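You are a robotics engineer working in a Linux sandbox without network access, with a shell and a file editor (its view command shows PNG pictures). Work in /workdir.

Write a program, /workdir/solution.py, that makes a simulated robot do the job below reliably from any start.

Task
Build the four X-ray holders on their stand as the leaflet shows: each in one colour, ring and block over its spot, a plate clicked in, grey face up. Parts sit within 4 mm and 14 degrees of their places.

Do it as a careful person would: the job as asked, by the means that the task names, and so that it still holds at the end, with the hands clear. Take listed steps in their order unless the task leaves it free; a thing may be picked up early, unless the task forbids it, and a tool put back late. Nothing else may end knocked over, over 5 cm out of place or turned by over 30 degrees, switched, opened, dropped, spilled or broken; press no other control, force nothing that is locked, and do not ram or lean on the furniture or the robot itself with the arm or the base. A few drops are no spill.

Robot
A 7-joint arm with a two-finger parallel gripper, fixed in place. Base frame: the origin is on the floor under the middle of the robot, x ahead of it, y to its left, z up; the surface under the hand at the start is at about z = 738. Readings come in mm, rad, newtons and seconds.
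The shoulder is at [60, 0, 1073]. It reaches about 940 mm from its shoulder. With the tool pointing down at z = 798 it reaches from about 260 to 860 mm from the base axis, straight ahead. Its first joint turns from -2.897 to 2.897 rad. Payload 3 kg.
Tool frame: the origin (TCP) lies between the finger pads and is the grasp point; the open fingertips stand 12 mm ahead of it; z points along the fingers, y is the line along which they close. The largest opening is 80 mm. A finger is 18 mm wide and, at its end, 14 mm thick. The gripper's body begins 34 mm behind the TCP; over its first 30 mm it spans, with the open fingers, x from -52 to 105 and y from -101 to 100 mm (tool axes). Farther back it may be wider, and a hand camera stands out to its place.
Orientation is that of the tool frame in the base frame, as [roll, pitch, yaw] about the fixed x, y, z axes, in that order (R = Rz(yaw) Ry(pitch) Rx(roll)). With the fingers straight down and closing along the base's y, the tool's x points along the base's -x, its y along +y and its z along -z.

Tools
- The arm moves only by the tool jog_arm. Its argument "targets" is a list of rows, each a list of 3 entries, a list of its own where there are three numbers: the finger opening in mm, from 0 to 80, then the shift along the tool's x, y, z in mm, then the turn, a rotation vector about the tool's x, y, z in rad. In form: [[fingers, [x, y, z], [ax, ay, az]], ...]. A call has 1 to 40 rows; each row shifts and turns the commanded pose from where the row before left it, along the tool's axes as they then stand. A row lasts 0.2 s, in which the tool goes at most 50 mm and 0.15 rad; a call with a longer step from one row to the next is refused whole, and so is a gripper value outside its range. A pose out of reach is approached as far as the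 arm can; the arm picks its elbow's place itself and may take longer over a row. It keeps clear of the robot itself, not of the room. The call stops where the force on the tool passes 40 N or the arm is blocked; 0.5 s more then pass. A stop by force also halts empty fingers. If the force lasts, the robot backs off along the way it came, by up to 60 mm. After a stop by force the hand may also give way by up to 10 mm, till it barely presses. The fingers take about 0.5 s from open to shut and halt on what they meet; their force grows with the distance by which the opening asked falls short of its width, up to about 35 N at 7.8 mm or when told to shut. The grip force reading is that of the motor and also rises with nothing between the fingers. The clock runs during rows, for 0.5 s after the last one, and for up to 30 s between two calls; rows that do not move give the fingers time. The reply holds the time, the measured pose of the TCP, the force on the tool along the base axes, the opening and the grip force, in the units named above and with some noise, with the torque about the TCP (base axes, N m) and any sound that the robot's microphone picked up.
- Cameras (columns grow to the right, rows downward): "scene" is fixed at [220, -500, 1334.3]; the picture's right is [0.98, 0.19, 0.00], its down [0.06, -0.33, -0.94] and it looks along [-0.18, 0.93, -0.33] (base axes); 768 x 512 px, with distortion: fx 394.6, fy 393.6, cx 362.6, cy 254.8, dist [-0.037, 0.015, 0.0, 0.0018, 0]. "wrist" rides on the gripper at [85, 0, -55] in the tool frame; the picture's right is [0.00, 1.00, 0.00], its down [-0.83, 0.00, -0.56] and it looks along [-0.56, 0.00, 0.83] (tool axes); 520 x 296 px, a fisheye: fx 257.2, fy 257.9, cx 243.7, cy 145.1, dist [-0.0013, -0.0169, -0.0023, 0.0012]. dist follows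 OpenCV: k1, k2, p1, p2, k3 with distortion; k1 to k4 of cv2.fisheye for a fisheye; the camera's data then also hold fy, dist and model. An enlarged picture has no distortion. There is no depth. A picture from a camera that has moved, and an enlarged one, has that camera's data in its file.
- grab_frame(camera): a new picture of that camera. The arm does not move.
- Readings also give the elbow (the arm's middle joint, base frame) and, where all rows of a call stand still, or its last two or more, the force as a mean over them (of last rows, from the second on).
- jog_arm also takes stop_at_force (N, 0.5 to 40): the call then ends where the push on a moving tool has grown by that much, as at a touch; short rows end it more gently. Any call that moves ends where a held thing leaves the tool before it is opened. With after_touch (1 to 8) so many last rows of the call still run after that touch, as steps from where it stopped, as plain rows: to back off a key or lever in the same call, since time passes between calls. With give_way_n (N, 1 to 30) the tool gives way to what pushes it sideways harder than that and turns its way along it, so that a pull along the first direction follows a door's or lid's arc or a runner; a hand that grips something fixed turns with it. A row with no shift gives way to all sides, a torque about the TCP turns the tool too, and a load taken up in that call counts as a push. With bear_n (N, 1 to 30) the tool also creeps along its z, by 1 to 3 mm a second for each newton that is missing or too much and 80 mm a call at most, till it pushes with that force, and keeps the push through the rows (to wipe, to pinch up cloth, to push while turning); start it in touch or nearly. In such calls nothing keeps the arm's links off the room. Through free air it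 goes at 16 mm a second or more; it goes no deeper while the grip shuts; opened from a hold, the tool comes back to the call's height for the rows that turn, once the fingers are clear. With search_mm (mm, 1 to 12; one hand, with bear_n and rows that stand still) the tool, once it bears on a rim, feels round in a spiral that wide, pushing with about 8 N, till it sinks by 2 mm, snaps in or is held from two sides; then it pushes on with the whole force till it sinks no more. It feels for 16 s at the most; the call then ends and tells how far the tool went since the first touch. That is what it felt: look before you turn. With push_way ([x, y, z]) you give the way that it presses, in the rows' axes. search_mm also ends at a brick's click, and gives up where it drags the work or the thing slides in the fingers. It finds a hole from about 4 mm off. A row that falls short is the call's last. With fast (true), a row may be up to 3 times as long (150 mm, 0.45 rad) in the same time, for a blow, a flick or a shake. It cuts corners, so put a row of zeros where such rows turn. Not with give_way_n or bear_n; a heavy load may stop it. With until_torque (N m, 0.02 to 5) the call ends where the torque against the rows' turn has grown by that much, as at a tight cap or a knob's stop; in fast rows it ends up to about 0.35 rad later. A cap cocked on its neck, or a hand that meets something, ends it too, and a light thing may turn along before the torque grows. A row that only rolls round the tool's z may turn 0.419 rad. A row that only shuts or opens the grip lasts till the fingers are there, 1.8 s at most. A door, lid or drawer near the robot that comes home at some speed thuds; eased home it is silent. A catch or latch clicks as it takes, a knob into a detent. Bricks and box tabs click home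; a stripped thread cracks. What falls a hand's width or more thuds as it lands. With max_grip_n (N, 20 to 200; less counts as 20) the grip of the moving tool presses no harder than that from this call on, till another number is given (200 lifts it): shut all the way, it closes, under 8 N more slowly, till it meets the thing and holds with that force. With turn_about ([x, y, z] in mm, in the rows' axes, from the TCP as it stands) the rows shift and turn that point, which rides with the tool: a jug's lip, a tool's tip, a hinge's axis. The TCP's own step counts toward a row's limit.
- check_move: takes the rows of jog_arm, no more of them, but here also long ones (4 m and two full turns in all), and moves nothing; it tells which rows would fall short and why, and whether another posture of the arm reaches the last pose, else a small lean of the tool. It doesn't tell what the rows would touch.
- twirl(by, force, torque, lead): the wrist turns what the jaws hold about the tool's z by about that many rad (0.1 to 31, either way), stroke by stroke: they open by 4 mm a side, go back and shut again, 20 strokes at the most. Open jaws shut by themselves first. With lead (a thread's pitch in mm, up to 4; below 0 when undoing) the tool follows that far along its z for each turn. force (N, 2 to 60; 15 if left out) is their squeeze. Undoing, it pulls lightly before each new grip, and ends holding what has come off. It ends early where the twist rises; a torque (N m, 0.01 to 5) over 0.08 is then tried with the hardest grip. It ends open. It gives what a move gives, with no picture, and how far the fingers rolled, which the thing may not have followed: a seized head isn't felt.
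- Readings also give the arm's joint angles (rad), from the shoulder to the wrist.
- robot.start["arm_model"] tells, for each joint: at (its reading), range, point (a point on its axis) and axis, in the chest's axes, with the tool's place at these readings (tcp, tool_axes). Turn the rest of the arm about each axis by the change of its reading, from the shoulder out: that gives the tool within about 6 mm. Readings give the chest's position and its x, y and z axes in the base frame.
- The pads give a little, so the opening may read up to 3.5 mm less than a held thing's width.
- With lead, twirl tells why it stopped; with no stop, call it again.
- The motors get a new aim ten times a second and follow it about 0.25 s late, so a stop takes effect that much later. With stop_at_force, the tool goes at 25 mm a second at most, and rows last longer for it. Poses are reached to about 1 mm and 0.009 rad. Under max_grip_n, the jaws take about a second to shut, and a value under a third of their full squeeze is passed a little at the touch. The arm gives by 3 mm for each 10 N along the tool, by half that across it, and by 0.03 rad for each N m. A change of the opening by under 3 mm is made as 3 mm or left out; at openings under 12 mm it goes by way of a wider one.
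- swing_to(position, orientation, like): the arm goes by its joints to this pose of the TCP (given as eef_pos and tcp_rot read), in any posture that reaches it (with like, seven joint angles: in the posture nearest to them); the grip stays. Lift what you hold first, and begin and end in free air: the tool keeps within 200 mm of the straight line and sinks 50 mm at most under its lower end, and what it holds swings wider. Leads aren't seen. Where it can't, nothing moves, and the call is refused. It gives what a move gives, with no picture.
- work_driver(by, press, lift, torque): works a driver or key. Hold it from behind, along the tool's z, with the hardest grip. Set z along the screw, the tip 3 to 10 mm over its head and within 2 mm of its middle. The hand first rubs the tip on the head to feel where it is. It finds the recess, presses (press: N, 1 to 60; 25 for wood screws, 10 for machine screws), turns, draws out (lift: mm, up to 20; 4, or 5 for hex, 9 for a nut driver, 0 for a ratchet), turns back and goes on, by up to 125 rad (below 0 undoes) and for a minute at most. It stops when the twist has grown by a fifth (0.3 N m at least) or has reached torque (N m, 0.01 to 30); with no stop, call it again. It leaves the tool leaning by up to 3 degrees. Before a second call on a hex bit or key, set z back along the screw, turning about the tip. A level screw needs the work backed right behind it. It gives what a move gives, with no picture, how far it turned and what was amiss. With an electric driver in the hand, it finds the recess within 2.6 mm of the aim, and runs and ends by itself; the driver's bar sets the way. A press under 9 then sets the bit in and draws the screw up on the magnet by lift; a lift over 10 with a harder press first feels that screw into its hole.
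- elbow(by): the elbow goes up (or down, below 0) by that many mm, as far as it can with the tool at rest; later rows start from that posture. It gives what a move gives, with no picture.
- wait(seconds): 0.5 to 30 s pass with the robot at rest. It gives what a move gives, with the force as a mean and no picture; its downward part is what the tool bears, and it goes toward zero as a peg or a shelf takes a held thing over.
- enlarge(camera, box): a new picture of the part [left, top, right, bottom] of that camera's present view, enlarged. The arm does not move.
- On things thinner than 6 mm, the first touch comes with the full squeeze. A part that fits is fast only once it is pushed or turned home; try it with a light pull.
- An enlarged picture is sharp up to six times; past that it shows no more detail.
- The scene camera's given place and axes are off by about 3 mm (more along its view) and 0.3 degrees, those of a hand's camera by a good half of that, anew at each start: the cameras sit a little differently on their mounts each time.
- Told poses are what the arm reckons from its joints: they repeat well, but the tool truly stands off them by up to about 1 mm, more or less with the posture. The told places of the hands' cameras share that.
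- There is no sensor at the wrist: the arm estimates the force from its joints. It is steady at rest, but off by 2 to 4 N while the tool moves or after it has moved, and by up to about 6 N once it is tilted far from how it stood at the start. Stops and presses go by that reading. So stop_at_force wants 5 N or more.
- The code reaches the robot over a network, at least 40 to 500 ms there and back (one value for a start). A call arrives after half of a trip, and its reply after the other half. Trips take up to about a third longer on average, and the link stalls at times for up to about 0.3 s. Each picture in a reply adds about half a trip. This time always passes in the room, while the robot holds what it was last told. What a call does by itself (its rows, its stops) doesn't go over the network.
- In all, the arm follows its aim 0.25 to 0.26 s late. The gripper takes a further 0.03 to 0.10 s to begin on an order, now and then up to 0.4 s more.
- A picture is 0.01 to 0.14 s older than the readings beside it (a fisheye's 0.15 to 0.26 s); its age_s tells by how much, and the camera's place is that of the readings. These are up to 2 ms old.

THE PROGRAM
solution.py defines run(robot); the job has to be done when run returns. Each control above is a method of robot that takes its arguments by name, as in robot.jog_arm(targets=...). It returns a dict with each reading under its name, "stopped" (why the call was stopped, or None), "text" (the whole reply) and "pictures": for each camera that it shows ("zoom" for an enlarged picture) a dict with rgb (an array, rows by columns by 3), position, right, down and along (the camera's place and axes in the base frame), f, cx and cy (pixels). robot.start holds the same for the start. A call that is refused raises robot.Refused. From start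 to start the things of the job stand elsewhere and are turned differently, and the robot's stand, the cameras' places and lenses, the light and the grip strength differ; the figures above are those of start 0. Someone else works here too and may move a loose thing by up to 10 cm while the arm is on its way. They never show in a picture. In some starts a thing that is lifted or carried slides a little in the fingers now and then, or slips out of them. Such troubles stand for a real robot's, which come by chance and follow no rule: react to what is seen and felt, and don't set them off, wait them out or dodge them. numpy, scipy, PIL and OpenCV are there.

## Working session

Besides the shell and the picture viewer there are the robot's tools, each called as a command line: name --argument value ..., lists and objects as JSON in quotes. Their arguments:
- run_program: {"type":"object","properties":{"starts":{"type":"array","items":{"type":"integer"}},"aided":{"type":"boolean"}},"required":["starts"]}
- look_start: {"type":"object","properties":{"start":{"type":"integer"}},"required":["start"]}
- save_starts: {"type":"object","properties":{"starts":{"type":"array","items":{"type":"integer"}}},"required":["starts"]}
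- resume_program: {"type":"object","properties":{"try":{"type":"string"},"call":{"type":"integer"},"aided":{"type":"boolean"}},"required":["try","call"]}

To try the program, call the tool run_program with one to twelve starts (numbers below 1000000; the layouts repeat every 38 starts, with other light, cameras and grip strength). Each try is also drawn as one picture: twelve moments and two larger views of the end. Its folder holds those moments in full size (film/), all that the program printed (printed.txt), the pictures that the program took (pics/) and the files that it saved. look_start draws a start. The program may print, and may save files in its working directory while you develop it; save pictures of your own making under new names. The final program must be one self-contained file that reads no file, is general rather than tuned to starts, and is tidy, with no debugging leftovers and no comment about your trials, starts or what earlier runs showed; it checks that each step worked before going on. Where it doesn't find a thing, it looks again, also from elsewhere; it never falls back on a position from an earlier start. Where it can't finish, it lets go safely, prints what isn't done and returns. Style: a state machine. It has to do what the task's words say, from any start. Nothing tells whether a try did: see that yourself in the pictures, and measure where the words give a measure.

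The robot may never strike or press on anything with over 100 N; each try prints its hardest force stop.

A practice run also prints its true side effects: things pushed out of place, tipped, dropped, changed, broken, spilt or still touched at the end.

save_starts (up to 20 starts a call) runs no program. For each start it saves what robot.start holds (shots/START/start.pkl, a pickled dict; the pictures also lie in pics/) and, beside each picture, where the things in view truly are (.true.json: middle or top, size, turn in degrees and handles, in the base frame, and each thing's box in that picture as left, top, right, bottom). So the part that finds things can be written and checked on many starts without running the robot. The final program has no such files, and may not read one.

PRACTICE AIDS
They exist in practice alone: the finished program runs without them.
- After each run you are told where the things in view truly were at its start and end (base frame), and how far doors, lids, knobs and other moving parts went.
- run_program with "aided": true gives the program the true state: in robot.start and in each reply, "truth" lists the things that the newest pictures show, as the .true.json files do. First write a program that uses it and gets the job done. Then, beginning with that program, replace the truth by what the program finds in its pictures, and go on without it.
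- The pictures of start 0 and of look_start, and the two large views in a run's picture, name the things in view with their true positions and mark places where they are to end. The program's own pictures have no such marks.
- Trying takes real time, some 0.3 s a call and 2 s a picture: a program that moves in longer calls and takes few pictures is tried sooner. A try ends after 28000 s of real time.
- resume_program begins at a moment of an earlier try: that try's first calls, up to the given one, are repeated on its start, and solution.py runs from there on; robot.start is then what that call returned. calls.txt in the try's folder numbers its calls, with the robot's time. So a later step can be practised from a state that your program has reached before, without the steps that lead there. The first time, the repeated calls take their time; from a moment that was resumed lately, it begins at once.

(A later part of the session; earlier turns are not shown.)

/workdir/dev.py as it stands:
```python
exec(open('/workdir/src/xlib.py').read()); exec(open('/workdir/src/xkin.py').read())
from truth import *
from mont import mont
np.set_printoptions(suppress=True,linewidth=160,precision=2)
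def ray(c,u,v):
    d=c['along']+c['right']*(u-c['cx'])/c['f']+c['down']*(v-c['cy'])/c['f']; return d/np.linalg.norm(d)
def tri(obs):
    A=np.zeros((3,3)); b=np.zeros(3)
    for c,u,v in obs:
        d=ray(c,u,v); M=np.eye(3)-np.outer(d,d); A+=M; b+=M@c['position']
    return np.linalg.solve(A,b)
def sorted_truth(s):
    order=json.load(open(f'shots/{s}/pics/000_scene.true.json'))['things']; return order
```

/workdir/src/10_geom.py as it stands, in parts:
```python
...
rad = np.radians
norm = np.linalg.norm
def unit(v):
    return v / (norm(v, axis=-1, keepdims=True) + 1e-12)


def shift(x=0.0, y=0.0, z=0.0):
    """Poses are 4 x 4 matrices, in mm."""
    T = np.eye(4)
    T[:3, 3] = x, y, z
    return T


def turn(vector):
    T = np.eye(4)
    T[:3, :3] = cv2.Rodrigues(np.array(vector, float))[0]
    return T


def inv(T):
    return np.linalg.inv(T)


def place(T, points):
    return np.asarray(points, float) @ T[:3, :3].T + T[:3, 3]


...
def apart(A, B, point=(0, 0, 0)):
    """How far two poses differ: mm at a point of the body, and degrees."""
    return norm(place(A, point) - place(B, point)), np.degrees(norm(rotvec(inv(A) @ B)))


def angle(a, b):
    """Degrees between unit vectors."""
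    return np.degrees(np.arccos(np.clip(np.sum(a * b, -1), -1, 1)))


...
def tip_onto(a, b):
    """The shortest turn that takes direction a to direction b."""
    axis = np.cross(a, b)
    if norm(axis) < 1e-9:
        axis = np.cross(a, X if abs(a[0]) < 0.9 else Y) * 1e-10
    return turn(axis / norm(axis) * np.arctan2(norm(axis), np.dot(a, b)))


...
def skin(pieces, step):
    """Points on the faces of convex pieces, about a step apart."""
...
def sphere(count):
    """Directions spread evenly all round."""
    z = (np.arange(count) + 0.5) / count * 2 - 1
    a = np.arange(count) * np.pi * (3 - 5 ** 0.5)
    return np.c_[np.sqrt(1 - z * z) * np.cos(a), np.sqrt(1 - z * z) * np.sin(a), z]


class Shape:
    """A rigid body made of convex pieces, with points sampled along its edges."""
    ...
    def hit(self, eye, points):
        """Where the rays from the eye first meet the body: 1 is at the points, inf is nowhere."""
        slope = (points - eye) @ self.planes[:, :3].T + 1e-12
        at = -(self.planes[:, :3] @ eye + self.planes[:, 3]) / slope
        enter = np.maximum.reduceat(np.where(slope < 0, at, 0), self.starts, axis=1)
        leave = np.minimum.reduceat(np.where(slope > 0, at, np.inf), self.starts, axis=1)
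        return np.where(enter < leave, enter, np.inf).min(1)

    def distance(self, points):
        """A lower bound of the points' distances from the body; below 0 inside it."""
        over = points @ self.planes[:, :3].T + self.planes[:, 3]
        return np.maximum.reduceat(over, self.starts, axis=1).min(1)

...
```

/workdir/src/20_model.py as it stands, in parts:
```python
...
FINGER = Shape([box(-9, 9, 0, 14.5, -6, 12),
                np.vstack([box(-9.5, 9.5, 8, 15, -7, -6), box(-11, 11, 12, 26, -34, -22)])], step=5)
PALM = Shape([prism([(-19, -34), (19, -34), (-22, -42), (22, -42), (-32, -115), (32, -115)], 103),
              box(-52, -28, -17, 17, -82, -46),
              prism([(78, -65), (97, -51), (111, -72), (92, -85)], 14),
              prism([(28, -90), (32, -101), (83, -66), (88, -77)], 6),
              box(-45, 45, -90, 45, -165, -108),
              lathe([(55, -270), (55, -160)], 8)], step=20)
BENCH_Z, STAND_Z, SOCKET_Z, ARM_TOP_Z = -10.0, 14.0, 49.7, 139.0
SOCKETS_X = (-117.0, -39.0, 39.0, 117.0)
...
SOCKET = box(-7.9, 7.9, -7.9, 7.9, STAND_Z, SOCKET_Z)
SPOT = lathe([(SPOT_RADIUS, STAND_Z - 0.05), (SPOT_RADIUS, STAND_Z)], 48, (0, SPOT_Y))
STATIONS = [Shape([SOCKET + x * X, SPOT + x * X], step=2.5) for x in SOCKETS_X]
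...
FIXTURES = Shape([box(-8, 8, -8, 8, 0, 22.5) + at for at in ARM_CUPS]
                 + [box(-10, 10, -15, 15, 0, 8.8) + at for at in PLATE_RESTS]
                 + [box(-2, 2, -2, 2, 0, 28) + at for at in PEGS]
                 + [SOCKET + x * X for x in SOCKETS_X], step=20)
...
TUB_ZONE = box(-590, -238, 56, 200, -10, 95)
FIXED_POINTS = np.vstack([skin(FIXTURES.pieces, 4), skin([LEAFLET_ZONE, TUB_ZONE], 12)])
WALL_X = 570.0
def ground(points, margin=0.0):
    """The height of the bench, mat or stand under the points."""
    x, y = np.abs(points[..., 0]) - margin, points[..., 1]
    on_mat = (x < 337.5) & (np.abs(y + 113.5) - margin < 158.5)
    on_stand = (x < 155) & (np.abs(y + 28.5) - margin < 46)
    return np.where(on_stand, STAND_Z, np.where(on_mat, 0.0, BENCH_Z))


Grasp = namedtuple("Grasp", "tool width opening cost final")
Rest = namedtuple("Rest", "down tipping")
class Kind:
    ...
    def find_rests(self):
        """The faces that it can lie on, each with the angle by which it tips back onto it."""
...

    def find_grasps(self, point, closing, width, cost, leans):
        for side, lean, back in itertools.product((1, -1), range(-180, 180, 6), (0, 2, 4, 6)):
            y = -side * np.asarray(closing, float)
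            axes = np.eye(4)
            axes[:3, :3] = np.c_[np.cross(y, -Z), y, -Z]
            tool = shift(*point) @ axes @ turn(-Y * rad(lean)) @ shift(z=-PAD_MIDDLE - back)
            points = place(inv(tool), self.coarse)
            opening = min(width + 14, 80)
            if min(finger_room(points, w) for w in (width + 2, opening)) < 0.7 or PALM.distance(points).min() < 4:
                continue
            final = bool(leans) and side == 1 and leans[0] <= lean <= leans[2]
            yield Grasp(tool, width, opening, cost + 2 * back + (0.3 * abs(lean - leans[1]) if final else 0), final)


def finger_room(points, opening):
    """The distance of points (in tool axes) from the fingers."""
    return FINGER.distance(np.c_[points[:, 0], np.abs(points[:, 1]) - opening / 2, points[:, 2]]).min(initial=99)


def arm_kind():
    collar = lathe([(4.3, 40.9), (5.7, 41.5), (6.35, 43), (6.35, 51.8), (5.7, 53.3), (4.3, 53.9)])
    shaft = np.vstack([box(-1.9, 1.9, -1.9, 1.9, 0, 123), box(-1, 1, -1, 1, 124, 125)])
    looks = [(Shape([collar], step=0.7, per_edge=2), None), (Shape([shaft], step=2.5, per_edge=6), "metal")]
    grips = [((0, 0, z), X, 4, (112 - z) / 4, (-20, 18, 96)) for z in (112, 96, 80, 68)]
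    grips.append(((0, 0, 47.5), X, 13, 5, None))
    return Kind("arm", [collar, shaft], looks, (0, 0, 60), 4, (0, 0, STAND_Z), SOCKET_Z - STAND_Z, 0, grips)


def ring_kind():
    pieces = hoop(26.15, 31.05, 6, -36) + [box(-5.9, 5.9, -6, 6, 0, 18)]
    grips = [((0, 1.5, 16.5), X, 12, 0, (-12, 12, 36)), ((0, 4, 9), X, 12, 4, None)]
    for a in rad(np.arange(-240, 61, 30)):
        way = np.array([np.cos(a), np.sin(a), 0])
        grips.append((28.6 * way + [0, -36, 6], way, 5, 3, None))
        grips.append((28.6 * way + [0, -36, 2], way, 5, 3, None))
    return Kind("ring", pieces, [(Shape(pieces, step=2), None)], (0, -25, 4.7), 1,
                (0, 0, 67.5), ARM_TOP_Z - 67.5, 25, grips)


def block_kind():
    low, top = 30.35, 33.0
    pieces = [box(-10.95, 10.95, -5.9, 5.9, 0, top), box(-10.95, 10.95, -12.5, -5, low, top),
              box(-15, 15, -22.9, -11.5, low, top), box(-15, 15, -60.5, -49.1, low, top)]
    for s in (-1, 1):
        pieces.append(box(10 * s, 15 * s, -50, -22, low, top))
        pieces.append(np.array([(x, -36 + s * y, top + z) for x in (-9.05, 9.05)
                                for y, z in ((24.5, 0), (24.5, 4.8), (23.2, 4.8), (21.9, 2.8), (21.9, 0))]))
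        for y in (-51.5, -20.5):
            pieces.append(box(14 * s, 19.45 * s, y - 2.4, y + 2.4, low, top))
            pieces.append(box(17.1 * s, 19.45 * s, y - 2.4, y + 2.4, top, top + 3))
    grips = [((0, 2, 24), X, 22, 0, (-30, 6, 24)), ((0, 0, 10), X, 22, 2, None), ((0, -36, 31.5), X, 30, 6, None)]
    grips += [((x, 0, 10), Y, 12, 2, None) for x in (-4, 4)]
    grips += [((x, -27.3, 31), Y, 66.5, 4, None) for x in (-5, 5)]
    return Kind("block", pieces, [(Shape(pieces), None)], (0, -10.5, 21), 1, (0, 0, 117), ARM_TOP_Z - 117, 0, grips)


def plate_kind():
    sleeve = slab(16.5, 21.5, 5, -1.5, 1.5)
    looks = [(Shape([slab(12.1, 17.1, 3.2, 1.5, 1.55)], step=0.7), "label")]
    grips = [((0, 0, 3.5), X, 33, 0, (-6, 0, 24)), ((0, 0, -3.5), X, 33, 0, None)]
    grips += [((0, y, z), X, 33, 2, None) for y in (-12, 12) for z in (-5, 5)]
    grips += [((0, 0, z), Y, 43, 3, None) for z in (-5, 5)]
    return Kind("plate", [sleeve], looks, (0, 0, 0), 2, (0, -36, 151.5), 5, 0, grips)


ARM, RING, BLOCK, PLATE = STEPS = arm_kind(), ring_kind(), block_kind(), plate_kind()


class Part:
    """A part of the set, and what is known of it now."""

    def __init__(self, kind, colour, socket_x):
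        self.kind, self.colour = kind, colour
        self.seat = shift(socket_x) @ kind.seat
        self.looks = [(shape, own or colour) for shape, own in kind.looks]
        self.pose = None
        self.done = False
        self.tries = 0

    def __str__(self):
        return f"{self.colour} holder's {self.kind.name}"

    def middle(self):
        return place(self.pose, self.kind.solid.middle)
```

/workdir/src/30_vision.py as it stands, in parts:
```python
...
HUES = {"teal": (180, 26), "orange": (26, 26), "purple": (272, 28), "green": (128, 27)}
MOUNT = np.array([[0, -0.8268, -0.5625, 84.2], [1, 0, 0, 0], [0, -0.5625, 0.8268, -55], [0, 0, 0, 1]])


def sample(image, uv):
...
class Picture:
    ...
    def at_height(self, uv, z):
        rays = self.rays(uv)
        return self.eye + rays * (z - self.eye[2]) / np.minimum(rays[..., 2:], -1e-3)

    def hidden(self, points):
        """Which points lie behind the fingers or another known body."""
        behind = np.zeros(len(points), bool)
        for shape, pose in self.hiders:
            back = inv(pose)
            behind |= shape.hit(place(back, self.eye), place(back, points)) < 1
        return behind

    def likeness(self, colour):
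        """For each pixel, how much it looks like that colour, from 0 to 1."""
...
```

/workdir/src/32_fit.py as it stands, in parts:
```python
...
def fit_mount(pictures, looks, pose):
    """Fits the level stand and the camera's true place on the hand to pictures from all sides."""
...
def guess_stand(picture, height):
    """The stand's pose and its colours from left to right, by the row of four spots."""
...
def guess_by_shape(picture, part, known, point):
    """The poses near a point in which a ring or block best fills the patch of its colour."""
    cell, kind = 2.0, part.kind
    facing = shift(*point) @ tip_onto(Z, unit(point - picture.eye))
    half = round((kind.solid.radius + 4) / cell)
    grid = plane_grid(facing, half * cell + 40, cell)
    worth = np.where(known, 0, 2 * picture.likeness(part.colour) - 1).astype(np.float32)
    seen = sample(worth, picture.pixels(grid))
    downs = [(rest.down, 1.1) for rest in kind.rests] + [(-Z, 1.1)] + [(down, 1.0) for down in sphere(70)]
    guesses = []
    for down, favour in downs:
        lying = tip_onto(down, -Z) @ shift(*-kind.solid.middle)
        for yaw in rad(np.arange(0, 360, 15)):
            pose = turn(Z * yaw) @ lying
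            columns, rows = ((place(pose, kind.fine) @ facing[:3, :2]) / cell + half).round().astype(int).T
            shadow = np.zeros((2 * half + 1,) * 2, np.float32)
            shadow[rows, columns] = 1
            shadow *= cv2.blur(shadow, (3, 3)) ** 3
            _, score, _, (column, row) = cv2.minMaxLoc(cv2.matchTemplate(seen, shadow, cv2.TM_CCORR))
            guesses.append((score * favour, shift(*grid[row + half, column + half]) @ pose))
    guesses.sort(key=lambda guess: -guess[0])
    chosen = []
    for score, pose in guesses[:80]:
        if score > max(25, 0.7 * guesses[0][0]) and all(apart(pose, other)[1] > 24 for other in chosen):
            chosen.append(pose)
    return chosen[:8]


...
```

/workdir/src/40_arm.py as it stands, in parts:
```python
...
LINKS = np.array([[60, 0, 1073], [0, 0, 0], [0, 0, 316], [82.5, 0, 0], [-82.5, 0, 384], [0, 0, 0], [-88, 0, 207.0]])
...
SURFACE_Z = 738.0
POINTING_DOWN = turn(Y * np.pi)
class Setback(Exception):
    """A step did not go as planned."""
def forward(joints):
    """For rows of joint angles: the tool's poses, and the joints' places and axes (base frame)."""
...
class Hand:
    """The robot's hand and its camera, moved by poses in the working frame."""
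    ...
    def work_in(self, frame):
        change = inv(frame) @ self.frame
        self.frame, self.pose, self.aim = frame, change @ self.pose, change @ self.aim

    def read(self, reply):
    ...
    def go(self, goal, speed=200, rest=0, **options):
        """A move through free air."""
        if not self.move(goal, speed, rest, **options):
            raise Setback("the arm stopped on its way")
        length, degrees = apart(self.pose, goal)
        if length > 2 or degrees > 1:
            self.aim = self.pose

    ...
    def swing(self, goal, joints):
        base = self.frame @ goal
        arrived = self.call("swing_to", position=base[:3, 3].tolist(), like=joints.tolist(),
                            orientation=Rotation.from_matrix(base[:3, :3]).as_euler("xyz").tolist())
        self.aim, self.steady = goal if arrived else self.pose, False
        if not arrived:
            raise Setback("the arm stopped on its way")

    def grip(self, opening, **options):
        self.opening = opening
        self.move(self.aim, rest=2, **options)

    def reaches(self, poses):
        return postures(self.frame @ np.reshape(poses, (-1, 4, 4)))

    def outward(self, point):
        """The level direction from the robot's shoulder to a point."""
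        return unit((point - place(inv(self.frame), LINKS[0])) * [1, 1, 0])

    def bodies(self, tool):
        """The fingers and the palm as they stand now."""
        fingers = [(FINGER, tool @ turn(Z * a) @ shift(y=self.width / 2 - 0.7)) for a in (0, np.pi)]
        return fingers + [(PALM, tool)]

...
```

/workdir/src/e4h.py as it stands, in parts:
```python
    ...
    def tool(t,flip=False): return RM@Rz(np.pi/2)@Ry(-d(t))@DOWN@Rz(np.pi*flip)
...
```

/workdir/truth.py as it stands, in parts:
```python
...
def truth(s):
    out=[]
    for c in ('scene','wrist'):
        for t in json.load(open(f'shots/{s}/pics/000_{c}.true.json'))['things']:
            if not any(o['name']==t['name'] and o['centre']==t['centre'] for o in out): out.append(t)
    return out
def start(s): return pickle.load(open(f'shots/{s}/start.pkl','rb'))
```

View /workdir/tmp/a.png

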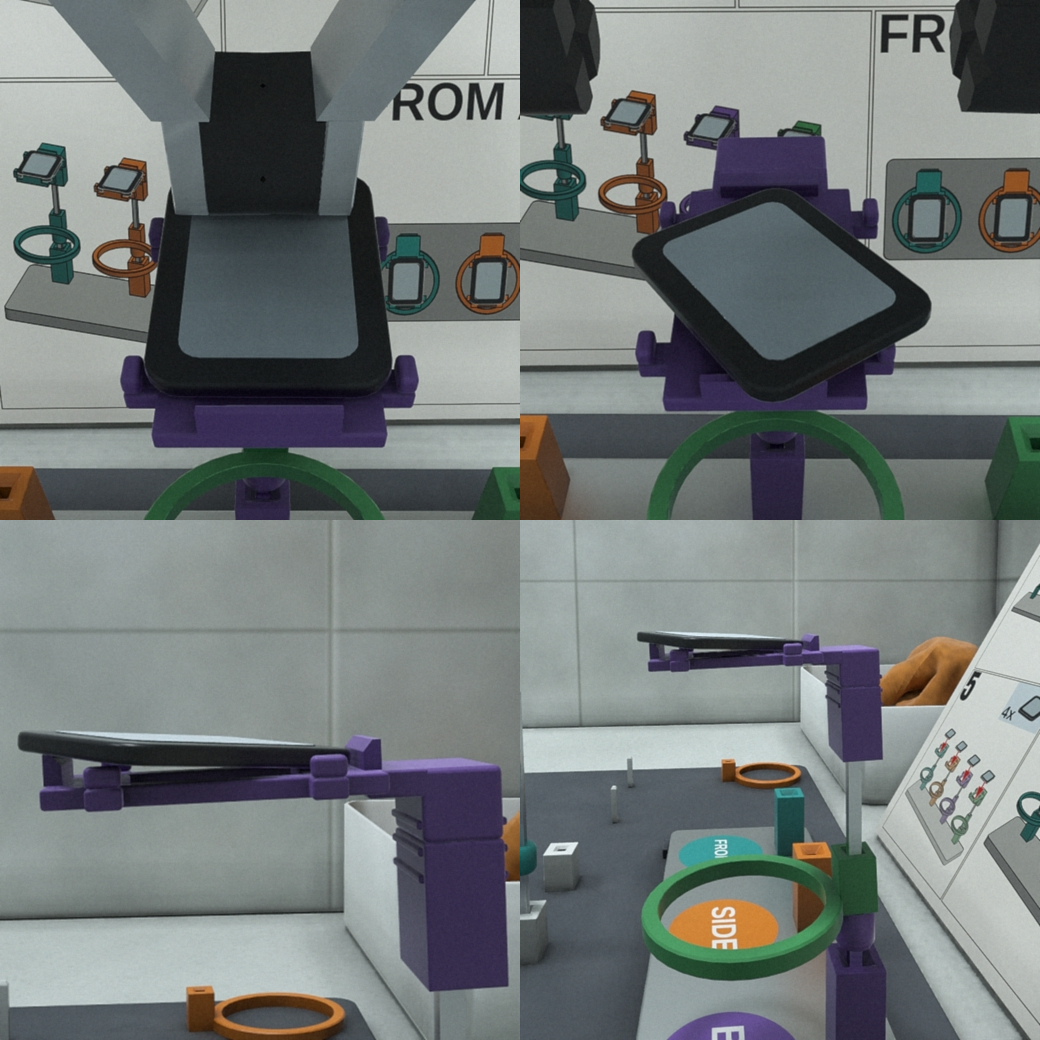

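```bash
cd /workdir && cp -r src tmp/src_bak1 && python3 - <<'EOF'
import re
p='src/20_model.py'; s=open(p).read()
a=s.index('Grasp = namedtuple'); b=s.index('    def find_grasps')
s=s[:a]+'''Grasp = namedtuple("Grasp", "tool width cost final")


class Kind:
    """One kind of part: its shape, how it can lie and be held, and where it belongs.

    looks lists the shapes seen in pictures, each with its colour (None for the holder's own).
    seat is its place over the socket's foot and play how loosely it sits there. It enters lead mm
    above the seat and is let go release mm above it. grips lists (pad's middle, closing axis,
    width, cost, leans); leans are the least, best and most degrees by which the hand may lean
    toward the robot when it mounts the part with that grip.
    """

    def __init__(self, name, pieces, looks, seat, play, weight_at=(0, 0, 0), folds=1, lead=0, release=0, grips=()):
        self.name, self.looks = name, looks
        self.seat, self.play, self.lead, self.release = shift(*seat), play, lead, release
        self.solid = Shape(pieces, step=6)
        self.fine, self.coarse = skin(pieces, 1.4), skin(pieces, 4)
        self.symmetries = [turn(Z * 2 * np.pi * k / folds) for k in range(folds)]
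        self.downs, self.landings, self.rests = find_rests(self.solid.corners - weight_at)
        self.grasps = [grasp for grip in grips for grasp in self.find_grasps(*grip)]

'''+s[b:]
s=s.replace('''            opening = min(width + 14, 80)
            if min(finger_room(points, w) for w in (width + 2, opening)) < 0.7 or PALM.distance(points).min() < 4:''','''            if min(finger_room(points, width + gap) for gap in (2, 14)) < 0.7 or PALM.distance(points).min() < 4:''')
s=s.replace('Grasp(tool, width, opening, cost','Grasp(tool, width, cost')
s=s.replace('''def finger_room(''','''def find_rests(corners):
    """How a body settles: directions that may point down, where each ends, and the common ends."""
    downs = np.vstack([sphere(1500), unit(np.unique(ConvexHull(corners).equations.round(4), axis=0)[:, :3])])
    heights = (downs @ corners.T).max(1)
    lower = np.array([near[heights[near].argmin()] for near in cKDTree(downs).query_ball_point(downs, 0.2)])
    for _ in range(6):
        lower = lower[lower]
    ends, counts = np.unique(lower[:1500], return_counts=True)
    return downs, downs[lower], sorted(downs[ends[counts > 30]], key=lambda down: down[2])


def finger_room(''')
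s=s.replace('''def arm_kind():''','''def socket_kind():
    return Kind("socket", [SOCKET, SPOT], [(Shape([SOCKET, SPOT]), None)], seat=(0, 0, 0),
                play=(1.5, 1.5, 0.2, 0.001, 0.001, 0.005), weight_at=(0, 0, 20))


def arm_kind():''')
s=s.replace('''    return Kind("arm", [collar, shaft], looks, (0, 0, 60), 4, (0, 0, STAND_Z), SOCKET_Z - STAND_Z, 0, grips)''','''    return Kind("arm", [collar, shaft], looks, seat=(0, 0, STAND_Z), play=(0.5, 0.5, 0.3, 0.012, 0.012, 0.002),
                weight_at=(0, 0, 60), folds=4, lead=SOCKET_Z - STAND_Z, grips=grips)''')
s=s.replace('''    return Kind("ring", pieces, [(Shape(pieces, step=2), None)], (0, -25, 4.7), 1,
                (0, 0, 67.5), ARM_TOP_Z - 67.5, 25, grips)''','''    return Kind("ring", pieces, [(Shape(pieces, step=2), None)], seat=(0, 0, 67.5), play=(1, 1, 1, 0.05, 0.05, 0.1),
                weight_at=(0, -25, 4.7), lead=ARM_TOP_Z - 67.5, release=27, grips=grips)''')
s=s.replace('''    return Kind("block", pieces, [(Shape(pieces), None)], (0, -10.5, 21), 1, (0, 0, 117), ARM_TOP_Z - 117, 0, grips)''','''    return Kind("block", pieces, [(Shape(pieces), None)], seat=(0, 0, 117), play=(1, 1, 0.3, 0.03, 0.03, 0.05),
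                weight_at=(0, -10.5, 21), lead=ARM_TOP_Z - 117, grips=grips)''')
s=s.replace('''    return Kind("plate", [sleeve], looks, (0, 0, 0), 2, (0, -36, 151.5), 5, 0, grips)''','''    return Kind("plate", [sleeve], looks, seat=(0, -36, 151.5), play=(2, 2, 2, 0.1, 0.1, 0.1),
                folds=2, lead=5, grips=grips)''')
s=s.replace('''ARM, RING, BLOCK, PLATE = STEPS''','''STATION = socket_kind()
ARM, RING, BLOCK, PLATE = STEPS''')
a=s.index('class Part:')
s=s[:a]+'''class Part:
    """A part of the set, the part that it is mounted on, and what is known of it now."""

    def __init__(self, kind, colour, base=None, pose=None):
        self.kind, self.colour, self.base, self.pose = kind, colour, base, pose
        self.looks = [(shape, own or colour) for shape, own in kind.looks]
        self.done = base is None
        self.tries = 0

    def __str__(self):
        return f"the {self.colour} holder's {self.kind.name}"

    def seat(self):
        return self.base.pose @ inv(self.base.kind.seat) @ self.kind.seat

    def middle(self):
        return place(self.pose, self.kind.solid.middle)


def holder(colour, pose):
    """The socket at that pose and the four parts that are built up on it."""
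    socket = Part(STATION, colour, pose=pose)
    arm = Part(ARM, colour, socket)
    block = Part(BLOCK, colour, arm)
    return [socket, arm, Part(RING, colour, arm), block, Part(PLATE, colour, block)]


'''
open(p,'w').write(s)
p='src/32_fit.py'; s=open(p).read()
s=s.replace("[(rest.down, 1.1) for rest in kind.rests] + [(-Z, 1.1)]","[(down, 1.1) for down in kind.rests + [-Z]]")
open(p,'w').write(s)
EOF
cat > tmp/t.py <<'EOF'
import time; t=time.time()
from dev2 import *
print(time.time()-t)
for k in STEPS:
    e,c=np.unique(k.landings[:1500].round(2),axis=0,return_counts=True)
    print(k.name,len(k.downs),[(list(a),int(b)) for a,b in zip(e.tolist(),c) if b>5]); print(np.round(k.rests,2), len(k.coarse))
s=start(0); print({k:(v if k not in('pictures','arm_model') else '...') for k,v in s.items()})
print(json.dumps(truth(0)[:3]))
EOF
./py tmp/t.py
```

```text
3.4772162437438965
arm 1578 [([-1.0, 0.0, 0.06], 83), ([-0.96, -0.26, 0.06], 59), ([-0.96, 0.26, 0.06], 77), ([-0.86, -0.5, 0.05], 63), ([-0.86, 0.5, 0.05], 48), ([-0.71, -0.71, 0.05], 42), ([-0.71, 0.71, 0.05], 34), ([-0.5, -0.86, 0.05], 60), ([-0.5, 0.86, 0.05], 76), ([-0.26, -0.96, 0.06], 57), ([-0.26, 0.96, 0.06], 50), ([0.0, -1.0, 0.06], 92), ([-0.0, 1.0, 0.06], 98), ([0.26, -0.96, 0.06], 60), ([0.26, 0.96, 0.06], 55), ([0.5, -0.86, 0.05], 67), ([0.5, 0.86, 0.05], 59), ([0.71, -0.71, 0.05], 47), ([0.71, 0.71, 0.05], 37), ([0.86, -0.5, 0.05], 53), ([0.86, 0.5, 0.05], 85), ([0.96, -0.26, 0.06], 64), ([0.96, 0.26, 0.06], 55), ([1.0, -0.0, 0.06], 79)]
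[[-0.71 -0.71  0.05]
 [-0.71  0.71  0.05]
 [ 0.71 -0.71  0.05]
 [ 0.71  0.71  0.05]
 [-0.86 -0.5   0.05]
 [-0.86  0.5   0.05]
 [-0.5  -0.86  0.05]
 [-0.5   0.86  0.05]
 [ 0.5  -0.86  0.05]
 [ 0.5   0.86  0.05]
 [ 0.86 -0.5   0.05]
 [ 0.86  0.5   0.05]
 [-0.96 -0.26  0.06]
 [-0.96  0.26  0.06]
 [-0.26 -0.96  0.06]
 [-0.26  0.96  0.06]
 [ 0.26 -0.96  0.06]
 [ 0.26  0.96  0.06]
 [ 0.96 -0.26  0.06]
 [ 0.96  0.26  0.06]
 [-1.    0.    0.06]
 [ 0.   -1.    0.06]
 [-0.    1.    0.06]
 [ 1.   -0.    0.06]] 68
ring 1555 [([-0.78, 0.63, -0.0], 74), ([0.0, -0.19, 0.98], 663), ([-0.0, -0.0, -1.0], 654), ([0.0, 1.0, 0.0], 30), ([0.78, 0.63, 0.0], 79)]
[[-0.   -0.   -1.  ]
 [-0.78  0.63 -0.  ]
 [ 0.78  0.63  0.  ]
 [ 0.   -0.19  0.98]] 374
block 1522 [([-0.96, 0.0, -0.27], 123), ([-0.94, 0.33, -0.0], 175), ([-0.47, 0.88, -0.0], 23), ([-0.0, -0.49, -0.87], 305), ([-0.0, 0.27, 0.96], 348), ([0.0, 1.0, 0.0], 178), ([0.55, -0.37, -0.74], 27), ([0.73, 0.33, 0.59], 13), ([0.94, 0.33, 0.0], 116), ([0.96, 0.0, -0.27], 192)]
[[-0.   -0.49 -0.87]
 [-0.96  0.   -0.27]
 [ 0.96  0.   -0.27]
 [-0.94  0.33 -0.  ]
 [ 0.    1.    0.  ]
 [ 0.94  0.33  0.  ]
 [-0.    0.27  0.96]] 307
plate 1522 [([-1.0, -0.0, -0.0], 33), ([-0.98, 0.01, 0.22], 9), ([0.0, -1.0, -0.0], 22), ([0.0, 0.0, -1.0], 693), ([-0.0, 0.0, 1.0], 685), ([-0.0, 1.0, -0.0], 14), ([1.0, 0.0, 0.0], 44)]
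[[ 0.  0. -1.]
 [-1. -0. -0.]
 [ 1.  0.  0.]
 [-0.  0.  1.]] 99
{'stopped': None, 'text': 'clock: 0.0\neef_pos: [190.1, 515.6, 1042.8]\ntcp_rot: [3.14, 0.0, 3.142]\nforce: [0.0, 0.0, 0.0]\nmoment: [0.0, 0.0, 0.0]\nwidth: 80.0\nfinger_force: 0.0\njoint angles: [1.319, -0.017, 0.003, 2.168, 0.0, 0.991, 1.323]\nelbow: [78.9, 74.1, 1390.0]\nchest position: [0.1, 0.2, 1073.1]\nchest axes: [[1.0, 0.0, 0.0], [0.0, 1.0, 0.0], [0.0, 0.0, 1.0]]', 'clock': 0.0, 'eef_pos': [190.1, 515.6, 1042.8], 'tcp_rot': [3.14, 0.0, 3.142], 'force': [0.0, 0.0, 0.0], 'moment': [0.0, 0.0, 0.0], 'width': 80.0, 'finger_force': 0.0, 'joint angles': [1.319, -0.017, 0.003, 2.168, 0.0, 0.991, 1.323], 'elbow': [78.9, 74.1, 1390.0], 'chest position': [0.1, 0.2, 1073.1], 'chest axes': [[1.0, 0.0, 0.0], [0.0, 1.0, 0.0], [0.0, 0.0, 1.0]], 'pictures': '...', 'arm_model': '...'}
[{"name": "teal collared arm", "centre": [525.0, 470.0, 810.0], "size": [13.0, 13.0, 125.0], "yaw": -45.0, "tilt": 0, "foot_top_z": [748.0, 873.0], "box": [545, 307, 554, 343]}, {"name": "teal aiming ring", "centre": [789.0, 370.0, 757.0], "size": [62.0, 73.0, 18.0], "yaw": -45.0, "tilt": 0, "foot_top_z": [748.0, 766.0], "box": [658, 372, 692, 395]}, {"name": "teal holder block", "centre": [669.0, 149.0, 749.0], "size": [39.0, 66.0, 38.0], "yaw": -69.0, "tilt": 38, "foot_top_z": [714.0, 785.0], "box": [643, 433, 690, 466]}]
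```

```bash
cd /workdir && sed -i 's/skin(pieces, 1.4), skin(pieces, 4)/skin(pieces, 1.4), skin(pieces, 3)/; s/skin(FIXTURES.pieces, 4)/skin(FIXTURES.pieces, 3)/' src/20_model.py && cat > src/50_plan.py <<'EOF'
# ---------------------------------------------------------------- planning the moves

FINGER_SKIN, PALM_SKIN = np.vstack([FINGER.corners, skin(FINGER.pieces, 6)]), np.vstack([PALM.corners, skin(PALM.pieces, 16)])
NO_LOAD = np.zeros((0, 3))
STANDOFF = 45.0
Pick = namedtuple("Pick", "cost grasp pose opening")


def up(pose, height):
    return shift(z=height) @ pose


def tilt(tool):
    return angle(tool[..., :3, 2], -Z)


def finger_points(opening):
    points = FINGER_SKIN + Y * opening / 2
    return np.vstack([points, points * [1, -1, 1]])


class Room:
    """The free space among the fixed things and those parts whose places are known."""

    def __init__(self, hand, parts):
        self.hand = hand
        self.points = np.vstack([FIXED_POINTS] + [place(part.pose, part.kind.coarse) for part in parts])
        self.bodies = [(FIXTURES, np.eye(4))] + [(part.kind.solid, part.pose) for part in parts]
        self.tree = cKDTree(self.points)

    def around(self, points):
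        """The points' distance from the nearest thing."""
        return self.tree.query(points, distance_upper_bound=90)[0].min(initial=90)

    def for_hand(self, tool, opening, load=NO_LOAD):
        """The clearance of the hand and its load. Fingertips may brush the ground; the palm keeps off."""
        near = place(inv(tool), self.points)
        near = near[((near > [-80, -130, -300]) & (near < [140, 130, 40])).all(1)]
        fingers, palm, load = (place(tool, points) for points in (finger_points(opening), PALM_SKIN, load))
        return min(finger_room(near[np.abs(near[:, 0]) < 40], opening), PALM.distance(near).min(initial=99) - 3,
                   (fingers[:, 2] - ground(fingers, 1)).min() + 1.8, (palm[:, 2] - ground(palm, 8)).min() - 3,
                   WALL_X - np.abs(palm[:, 0]).max(), self.around(load), (load[:, 2] - ground(load)).min(initial=99))

    def from_above(self, tool, opening, load=NO_LOAD):
        return min(self.for_hand(up(tool, height), opening, load) for height in range(0, 161, 20))

    def travel(self, goal, load=NO_LOAD, **options):
        """Takes the hand up, across and down to a pose, by the lowest way that is clear."""
        hand = self.hand
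        for height in range(0, 361, 30):
            start, end = (up(pose, max(0, height - pose[2, 3])) for pose in (hand.aim, goal))
            first, last = hand.reaches([start, end])[0]
            shares = np.linspace(0, 1, 2 + int(norm((last - first) * [700, 600, 600, 400, 250, 250, 120]) / 12))
            way = inv(hand.frame) @ forward(first + np.outer(shares, last - first))[0]
            if all(self.for_hand(pose, hand.width, load) > 15 for pose in way):
                break
        if start[2, 3] > hand.aim[2, 3]:
            hand.go(start)
        hand.swing(end, last)
        hand.go(goal, rest=2, **options)

    def viewpoint(self, point, heading, slope, distance):
        """A clear tool pose that sees the point from about that heading and slope off the vertical (degrees)."""
        options = sorted(itertools.product(range(-120, 121, 20), (0, -12, 12, -24), (0, 50, 100)),
                         key=lambda option: abs(option[0]) + abs(option[1]) + option[2] / 3)
        poses = []
        for swerve, dip, farther in options:
            pose = turn(Z * rad(heading + swerve)) @ turn(Y * rad(CAMERA_SLOPE - slope - dip)) @ POINTING_DOWN
            poses.append(shift(*(point - place(pose @ MOUNT, Z * (distance + farther)))) @ pose)
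        blind = None
        for pose, easy in zip(poses, self.hand.reaches(poses)[1]):
            if easy and self.from_above(pose, self.hand.width) > 20:
                if not hidden(self.bodies, place(pose, MOUNT[:3, 3]), point[None]).any():
                    return pose
                blind = pose if blind is None else blind
        if blind is None:
            raise Setback("there is no place to look from")
        return blind

    def picks(self, part, grasps, margin):
        """Yields the ways in which the hand can take the part where it lies, the likeliest first."""
        options = [(grasp, part.pose @ symmetry) for symmetry in part.kind.symmetries for grasp in grasps]
        tools = np.array([pose @ grasp.tool for grasp, pose in options]).reshape(-1, 4, 4)
        upright = np.nonzero(tilt(tools) < 75)[0]
        joints, easy = self.hand.reaches(tools[upright])
        easy &= self.hand.reaches(up(tools[upright] @ shift(z=-STANDOFF), 130))[1]
        costs = [options[k][0].cost + 0.1 * tilt(tools[k]) + abs(q[6] + 0.8) for k, q in zip(upright, joints)]
        for cost, k in sorted(zip(np.array(costs)[easy], upright[easy])):
            (grasp, pose), tool = options[k], tools[k]
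            best = None
            for gap in (14, 9, 5):
                opening = min(grasp.width + gap, 80)
                room = self.for_hand(tool, grasp.width + 2)
                for back in (0, 6, 14, 24, 35):
                    room = min(room, self.for_hand(tool @ shift(z=-back), opening)) if room > margin else room
                pick = Pick(cost + 2 * max(0, 4 - room) + 0.6 * (14 - gap), grasp, pose, opening)
                if room > margin and (best is None or pick.cost < best.cost):
                    best = pick
            if best and self.from_above(tool @ shift(z=-STANDOFF), best.opening) > 4:
                yield best

    def can_mount(self, part, tool, opening):
        """Whether the hand gets the part to its seat when it holds it at that pose in the part's axes."""
        poses = [up(part.seat() @ tool, height) for height in (part.kind.release, part.kind.lead + 20)]
        return self.hand.reaches(poses)[1].all() and self.from_above(poses[0], opening) > 1

    def lay_down_pose(self, part, tool, opening, down, drop):
        """A pose over a clear place on the mat, with that direction of the held part pointing down."""
        kind = part.kind
        lying = tip_onto(down, -Z) @ shift(*-kind.solid.middle)
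        lying = up(lying, drop - place(lying, kind.solid.corners)[:, 2].min())
        spots = [np.array([x, y, 0.0]) for x in range(-290, 291, 20) for y in range(-235, 0, 20)
                 if ground(np.array([x, y]), 45) == 0]
        spots.sort(key=lambda spot: 0.04 * norm(spot - part.middle()) + 0.05 * norm(spot - self.hand.shoulder())
                   - min(self.around([spot + 10 * Z]), kind.solid.radius + 25))
        options = []
        for rank, spot in enumerate(spots[:12]):
            for yaw in rad(np.arange(0, 360, 15)):
                pose = shift(*spot) @ turn(Z * yaw) @ lying
                options.append((8 * rank + angle(pose[:3, :3] @ kind.back, self.hand.outward(spot)), pose))
        poses = np.array([pose for _, pose in sorted(options, key=lambda option: option[0])])
        for pose, easy in zip(poses, self.hand.reaches(poses @ tool)[1]):
            points = place(pose, kind.coarse)
            if (easy and not ground(points, -5).any() and not ground(points, 10).any() and self.around(points) > 10
                    and self.from_above(pose @ tool, opening) > 1.5):
                return pose
        return None


def tumbles(kind, tool, opening):
    """How a part held like that may be let go: (cost, the direction of it that points down, drop)."""
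    level = angle(kind.downs, tool[:3, 2]) < 70
    downs, landings = kind.downs[level], kind.landings[level]
    depth, fingers, palm = ((downs @ points.T).max(1) for points in
                            (kind.solid.corners, place(tool, finger_points(opening)), place(tool, PALM.corners)))
    drops = np.maximum(0, np.maximum(fingers, palm + 6) - depth)
    costs = (3 * angle(landings, kind.bottom) + 0.7 * angle(downs, landings) + 1.5 * drops
             + 0.3 * angle(downs, tool[:3, 2]) + 300 * kind.doubts[level])
    return [(costs[k], downs[k], drops[k]) for k in np.argsort(costs)[:3]]


EOF
cat > src/60_job.py <<'EOF'
# ---------------------------------------------------------------- the job

class State(enum.Enum):
    FIND_STAND = enum.auto()
    CALIBRATE = enum.auto()
    SURVEY = enum.auto()
    CHOOSE = enum.auto()
    LOCATE = enum.auto()
    SEARCH = enum.auto()
    PLAN = enum.auto()
    GRASP = enum.auto()
    LAY_DOWN = enum.auto()
    ALIGN = enum.auto()
    INSERT = enum.auto()
    VERIFY = enum.auto()
    PRESS = enum.auto()
    RECOVER = enum.auto()
    INSPECT = enum.auto()
    PARK = enum.auto()
    DONE = enum.auto()


MOST_TRIES = 8
SURVEY_VIEWS = [(0, -150, 0), (-250, -120, 0), (250, -120, 0)]
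SEARCH_VIEWS = SURVEY_VIEWS + [(0, -20, 50), (0, -120, -50), (380, 60, 0), (-420, -150, 0), (440, -180, 0), (-200, 60, 0)]


class Job:
    """The state machine. Each state is a method that returns the next state or raises Setback."""

    def __init__(self, robot):
        self.hand = Hand(robot)
        self.parts = []
        self.part = self.pick = self.tumble = self.held = None
        self.setbacks = 0

    def run(self):
        state = State.FIND_STAND
        while state is not State.DONE:
            try:
                state = getattr(self, state.name.lower())()
            except Setback as setback:
                print(f"{state.name}, {self.part or 'the stand'}: {setback}")
                self.setbacks += 1
                state = State.DONE if state is State.PARK else State.PARK if self.setbacks > 60 else State.RECOVER
        missing = [str(part) for part in self.parts if not part.done] if self.parts else ["all: no stand was found"]
        print("Not done: " + "; ".join(missing) if missing else "All four holders are built.")

    # ---- looking

    def room(self, *without):
        return Room(self.hand, [part for part in self.parts if part.pose is not None and part not in without])

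    def photo(self, points, *without):
        picture = self.hand.photo(points)
        picture.hiders += self.room(*without).bodies
        return picture

    def look(self, point, size, swerve, slope, distance, *without):
        """A picture of what lies within size of a point, taken from swerve degrees beside the robot's side."""
        outward = self.hand.outward(point)
        room = self.room()
        room.bodies = self.room(*without).bodies
        room.travel(room.viewpoint(point, np.degrees(np.arctan2(outward[1], outward[0])) + swerve, slope, distance))
        return self.photo(point + size * sphere(30), *without)

    def overview(self, x, y, swerve):
        return self.look(np.array([x, y, 30.0]), 200, swerve, 22, 380)

    def sightings(self, part, picture):
        """Yields the part's poses that a picture suggests, the best first."""
        fits = [fit([picture], part.looks, pose, spread) for pose, spread in guesses(picture, part)]
        for found in sorted(fits, key=merit, reverse=True):
            if found.share > 0.5:
                yield found

    def measure(self, part, swerve=0):
        """Finds the part at or near its known place, from two sides; tells whether it is there."""
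        size = part.kind.solid.radius + 18
        slope = 48 if part.kind is ARM and part.pose[2, 2] > 0.7 else 28
        pictures = [self.look(part.middle(), size, swerve + side, slope, 220, part) for side in (-25, 25)]
        found = refit(pictures, part, part.pose)
        if found.share < 0.8:
            near = [pose for pose, _ in guesses(pictures[1], part) if apart(pose, part.pose, part.kind.solid.middle)[0] < 60]
            found = max([found] + [refit(pictures, part, fit(pictures[1:], part.looks, pose).pose) for pose in near], key=merit)
        part.pose = found.pose if found.share > 0.62 else None
        return part.pose is not None

    def measure_holder(self, part):
        """Pictures of the part's holder from two sides; they update what is already mounted on it."""
        mounted = [other for other in self.parts if other.colour == part.colour and other.done and other is not part]
        middle, size = (place(part.seat(), [0, 6, -8]), 48) if part.kind in (PLATE,) else (place(mounted[0].pose, [0, -15, 95]), 72)
        pictures = [self.look(middle, size, side, 52, 130 + size, part, *mounted) for side in (-30, 30)]
        return pictures

    # ---- the states

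    def find_stand(self):
        hand = self.hand
        picture = hand.photo()
        coloured = np.argwhere(sum(picture.likeness(colour) for colour in ("teal", "purple", "green")) > 0.6)
        toward = np.median(picture.at_height(coloured[:, ::-1], SURFACE_Z), 0) if len(coloured) > 50 else hand.pose[:3, 3]
        for swerve in rad([0, -25, 25, -50, 50, -75, 75]):
            pose = turn(Z * (np.arctan2(toward[1], toward[0]) + swerve)) @ shift(520, 0, SURFACE_Z + 310) @ POINTING_DOWN
            hand.swing(pose, hand.reaches(pose)[0][0])
            guess = guess_stand(hand.photo(), SURFACE_Z + 25)
            if guess:
                hand.work_in(guess[0])
                self.parts = [part for x, colour in zip(SOCKETS_X, guess[1]) for part in holder(colour, shift(x))]
                return State.CALIBRATE
        return State.DONE

    def calibrate(self):
        """Measures the stand from three sides, and with it the camera's true place on the hand."""
        hand, sockets = self.hand, [part for part in self.parts if part.kind is STATION]
        looks = [(shape, socket.colour) for shape, socket in zip(STATIONS, sockets)]
        pictures = []
        for swerve, slope, distance in ((0, 35, 380), (-65, 40, 380), (0, 20, 300), (65, 40, 380)):
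            pictures.append(self.look(np.array([0, -30, 30.0]), 155, swerve, slope, distance, *sockets))
            pictures[-1].hiders = hand.bodies(pictures[-1].tool)
        rough = fit(pictures[:1], looks, np.eye(4), (20, 20, 20, 0.001, 0.001, 0.1), (20, 14, 10) + WIDE, np.eye(4))
        found, mount = fit_mount(pictures, looks, rough.pose)
        if found.share < 0.5:
            hand.work_in(np.eye(4))
            self.parts = []
            raise Setback("the stand is not where it seemed to be")
        hand.mount = mount
        hand.work_in(hand.frame @ found.pose)
        return State.SURVEY

    def survey(self):
        for view in SURVEY_VIEWS:
            picture = self.overview(*view)
            for part in sorted(self.parts, key=lambda part: part.kind is not ARM):
                found = next(self.sightings(part, picture), None) if part.pose is None else None
                if found and found.share > 0.65:
                    part.pose = found.pose
                    picture.hiders.append((part.kind.solid, part.pose))
        return State.CHOOSE


def run(robot):
    Job(robot).run()
EOF
python3 - <<'EOF'
p='/workdir/src/30_vision.py'; s=open(p).read()
s=s.replace('''        behind = np.zeros(len(points), bool)
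        for shape, pose in self.hiders:
            back = inv(pose)
            behind |= shape.hit(place(back, self.eye), place(back, points)) < 1
        return behind
''','''        return hidden(self.hiders, self.eye, points)
''')
open(p,'w').write(s)
p='/workdir/src/10_geom.py'; s=open(p).read()
s=s.rstrip()+'''


def hidden(bodies, eye, points):
    """Which points the bodies, each a shape and its pose, hide from the eye."""
    behind, sight = np.zeros(len(points), bool), unit(points - eye)
    for shape, pose in bodies:
        near = norm(np.cross(sight, place(pose, shape.middle) - eye), axis=1) < shape.radius
        if near.any():
            behind[near] |= shape.hit(place(inv(pose), eye), place(inv(pose), points[near])) < 1
    return behind


'''
open(p,'w').write(s)
p='/workdir/src/40_arm.py'; s=open(p).read()
s=s.replace('''    def outward(self, point):
        """The level direction from the robot's shoulder to a point."""
        return unit((point - place(inv(self.frame), LINKS[0])) * [1, 1, 0])''','''    def shoulder(self):
        return place(inv(self.frame), LINKS[0])

    def outward(self, point):
        """The level direction from the robot's shoulder to a point."""
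        return unit((point - self.shoulder()) * [1, 1, 0])''')
open(p,'w').write(s)
p='/workdir/src/30_vision.py'; s=open(p).read()
s=s.replace('''[0, 0, 0, 1]])
''','''[0, 0, 0, 1]])
CAMERA_SLOPE = angle(MOUNT[:3, 2], Z)
''',1)
open(p,'w').write(s)
EOF
```

```text
(no output)
```

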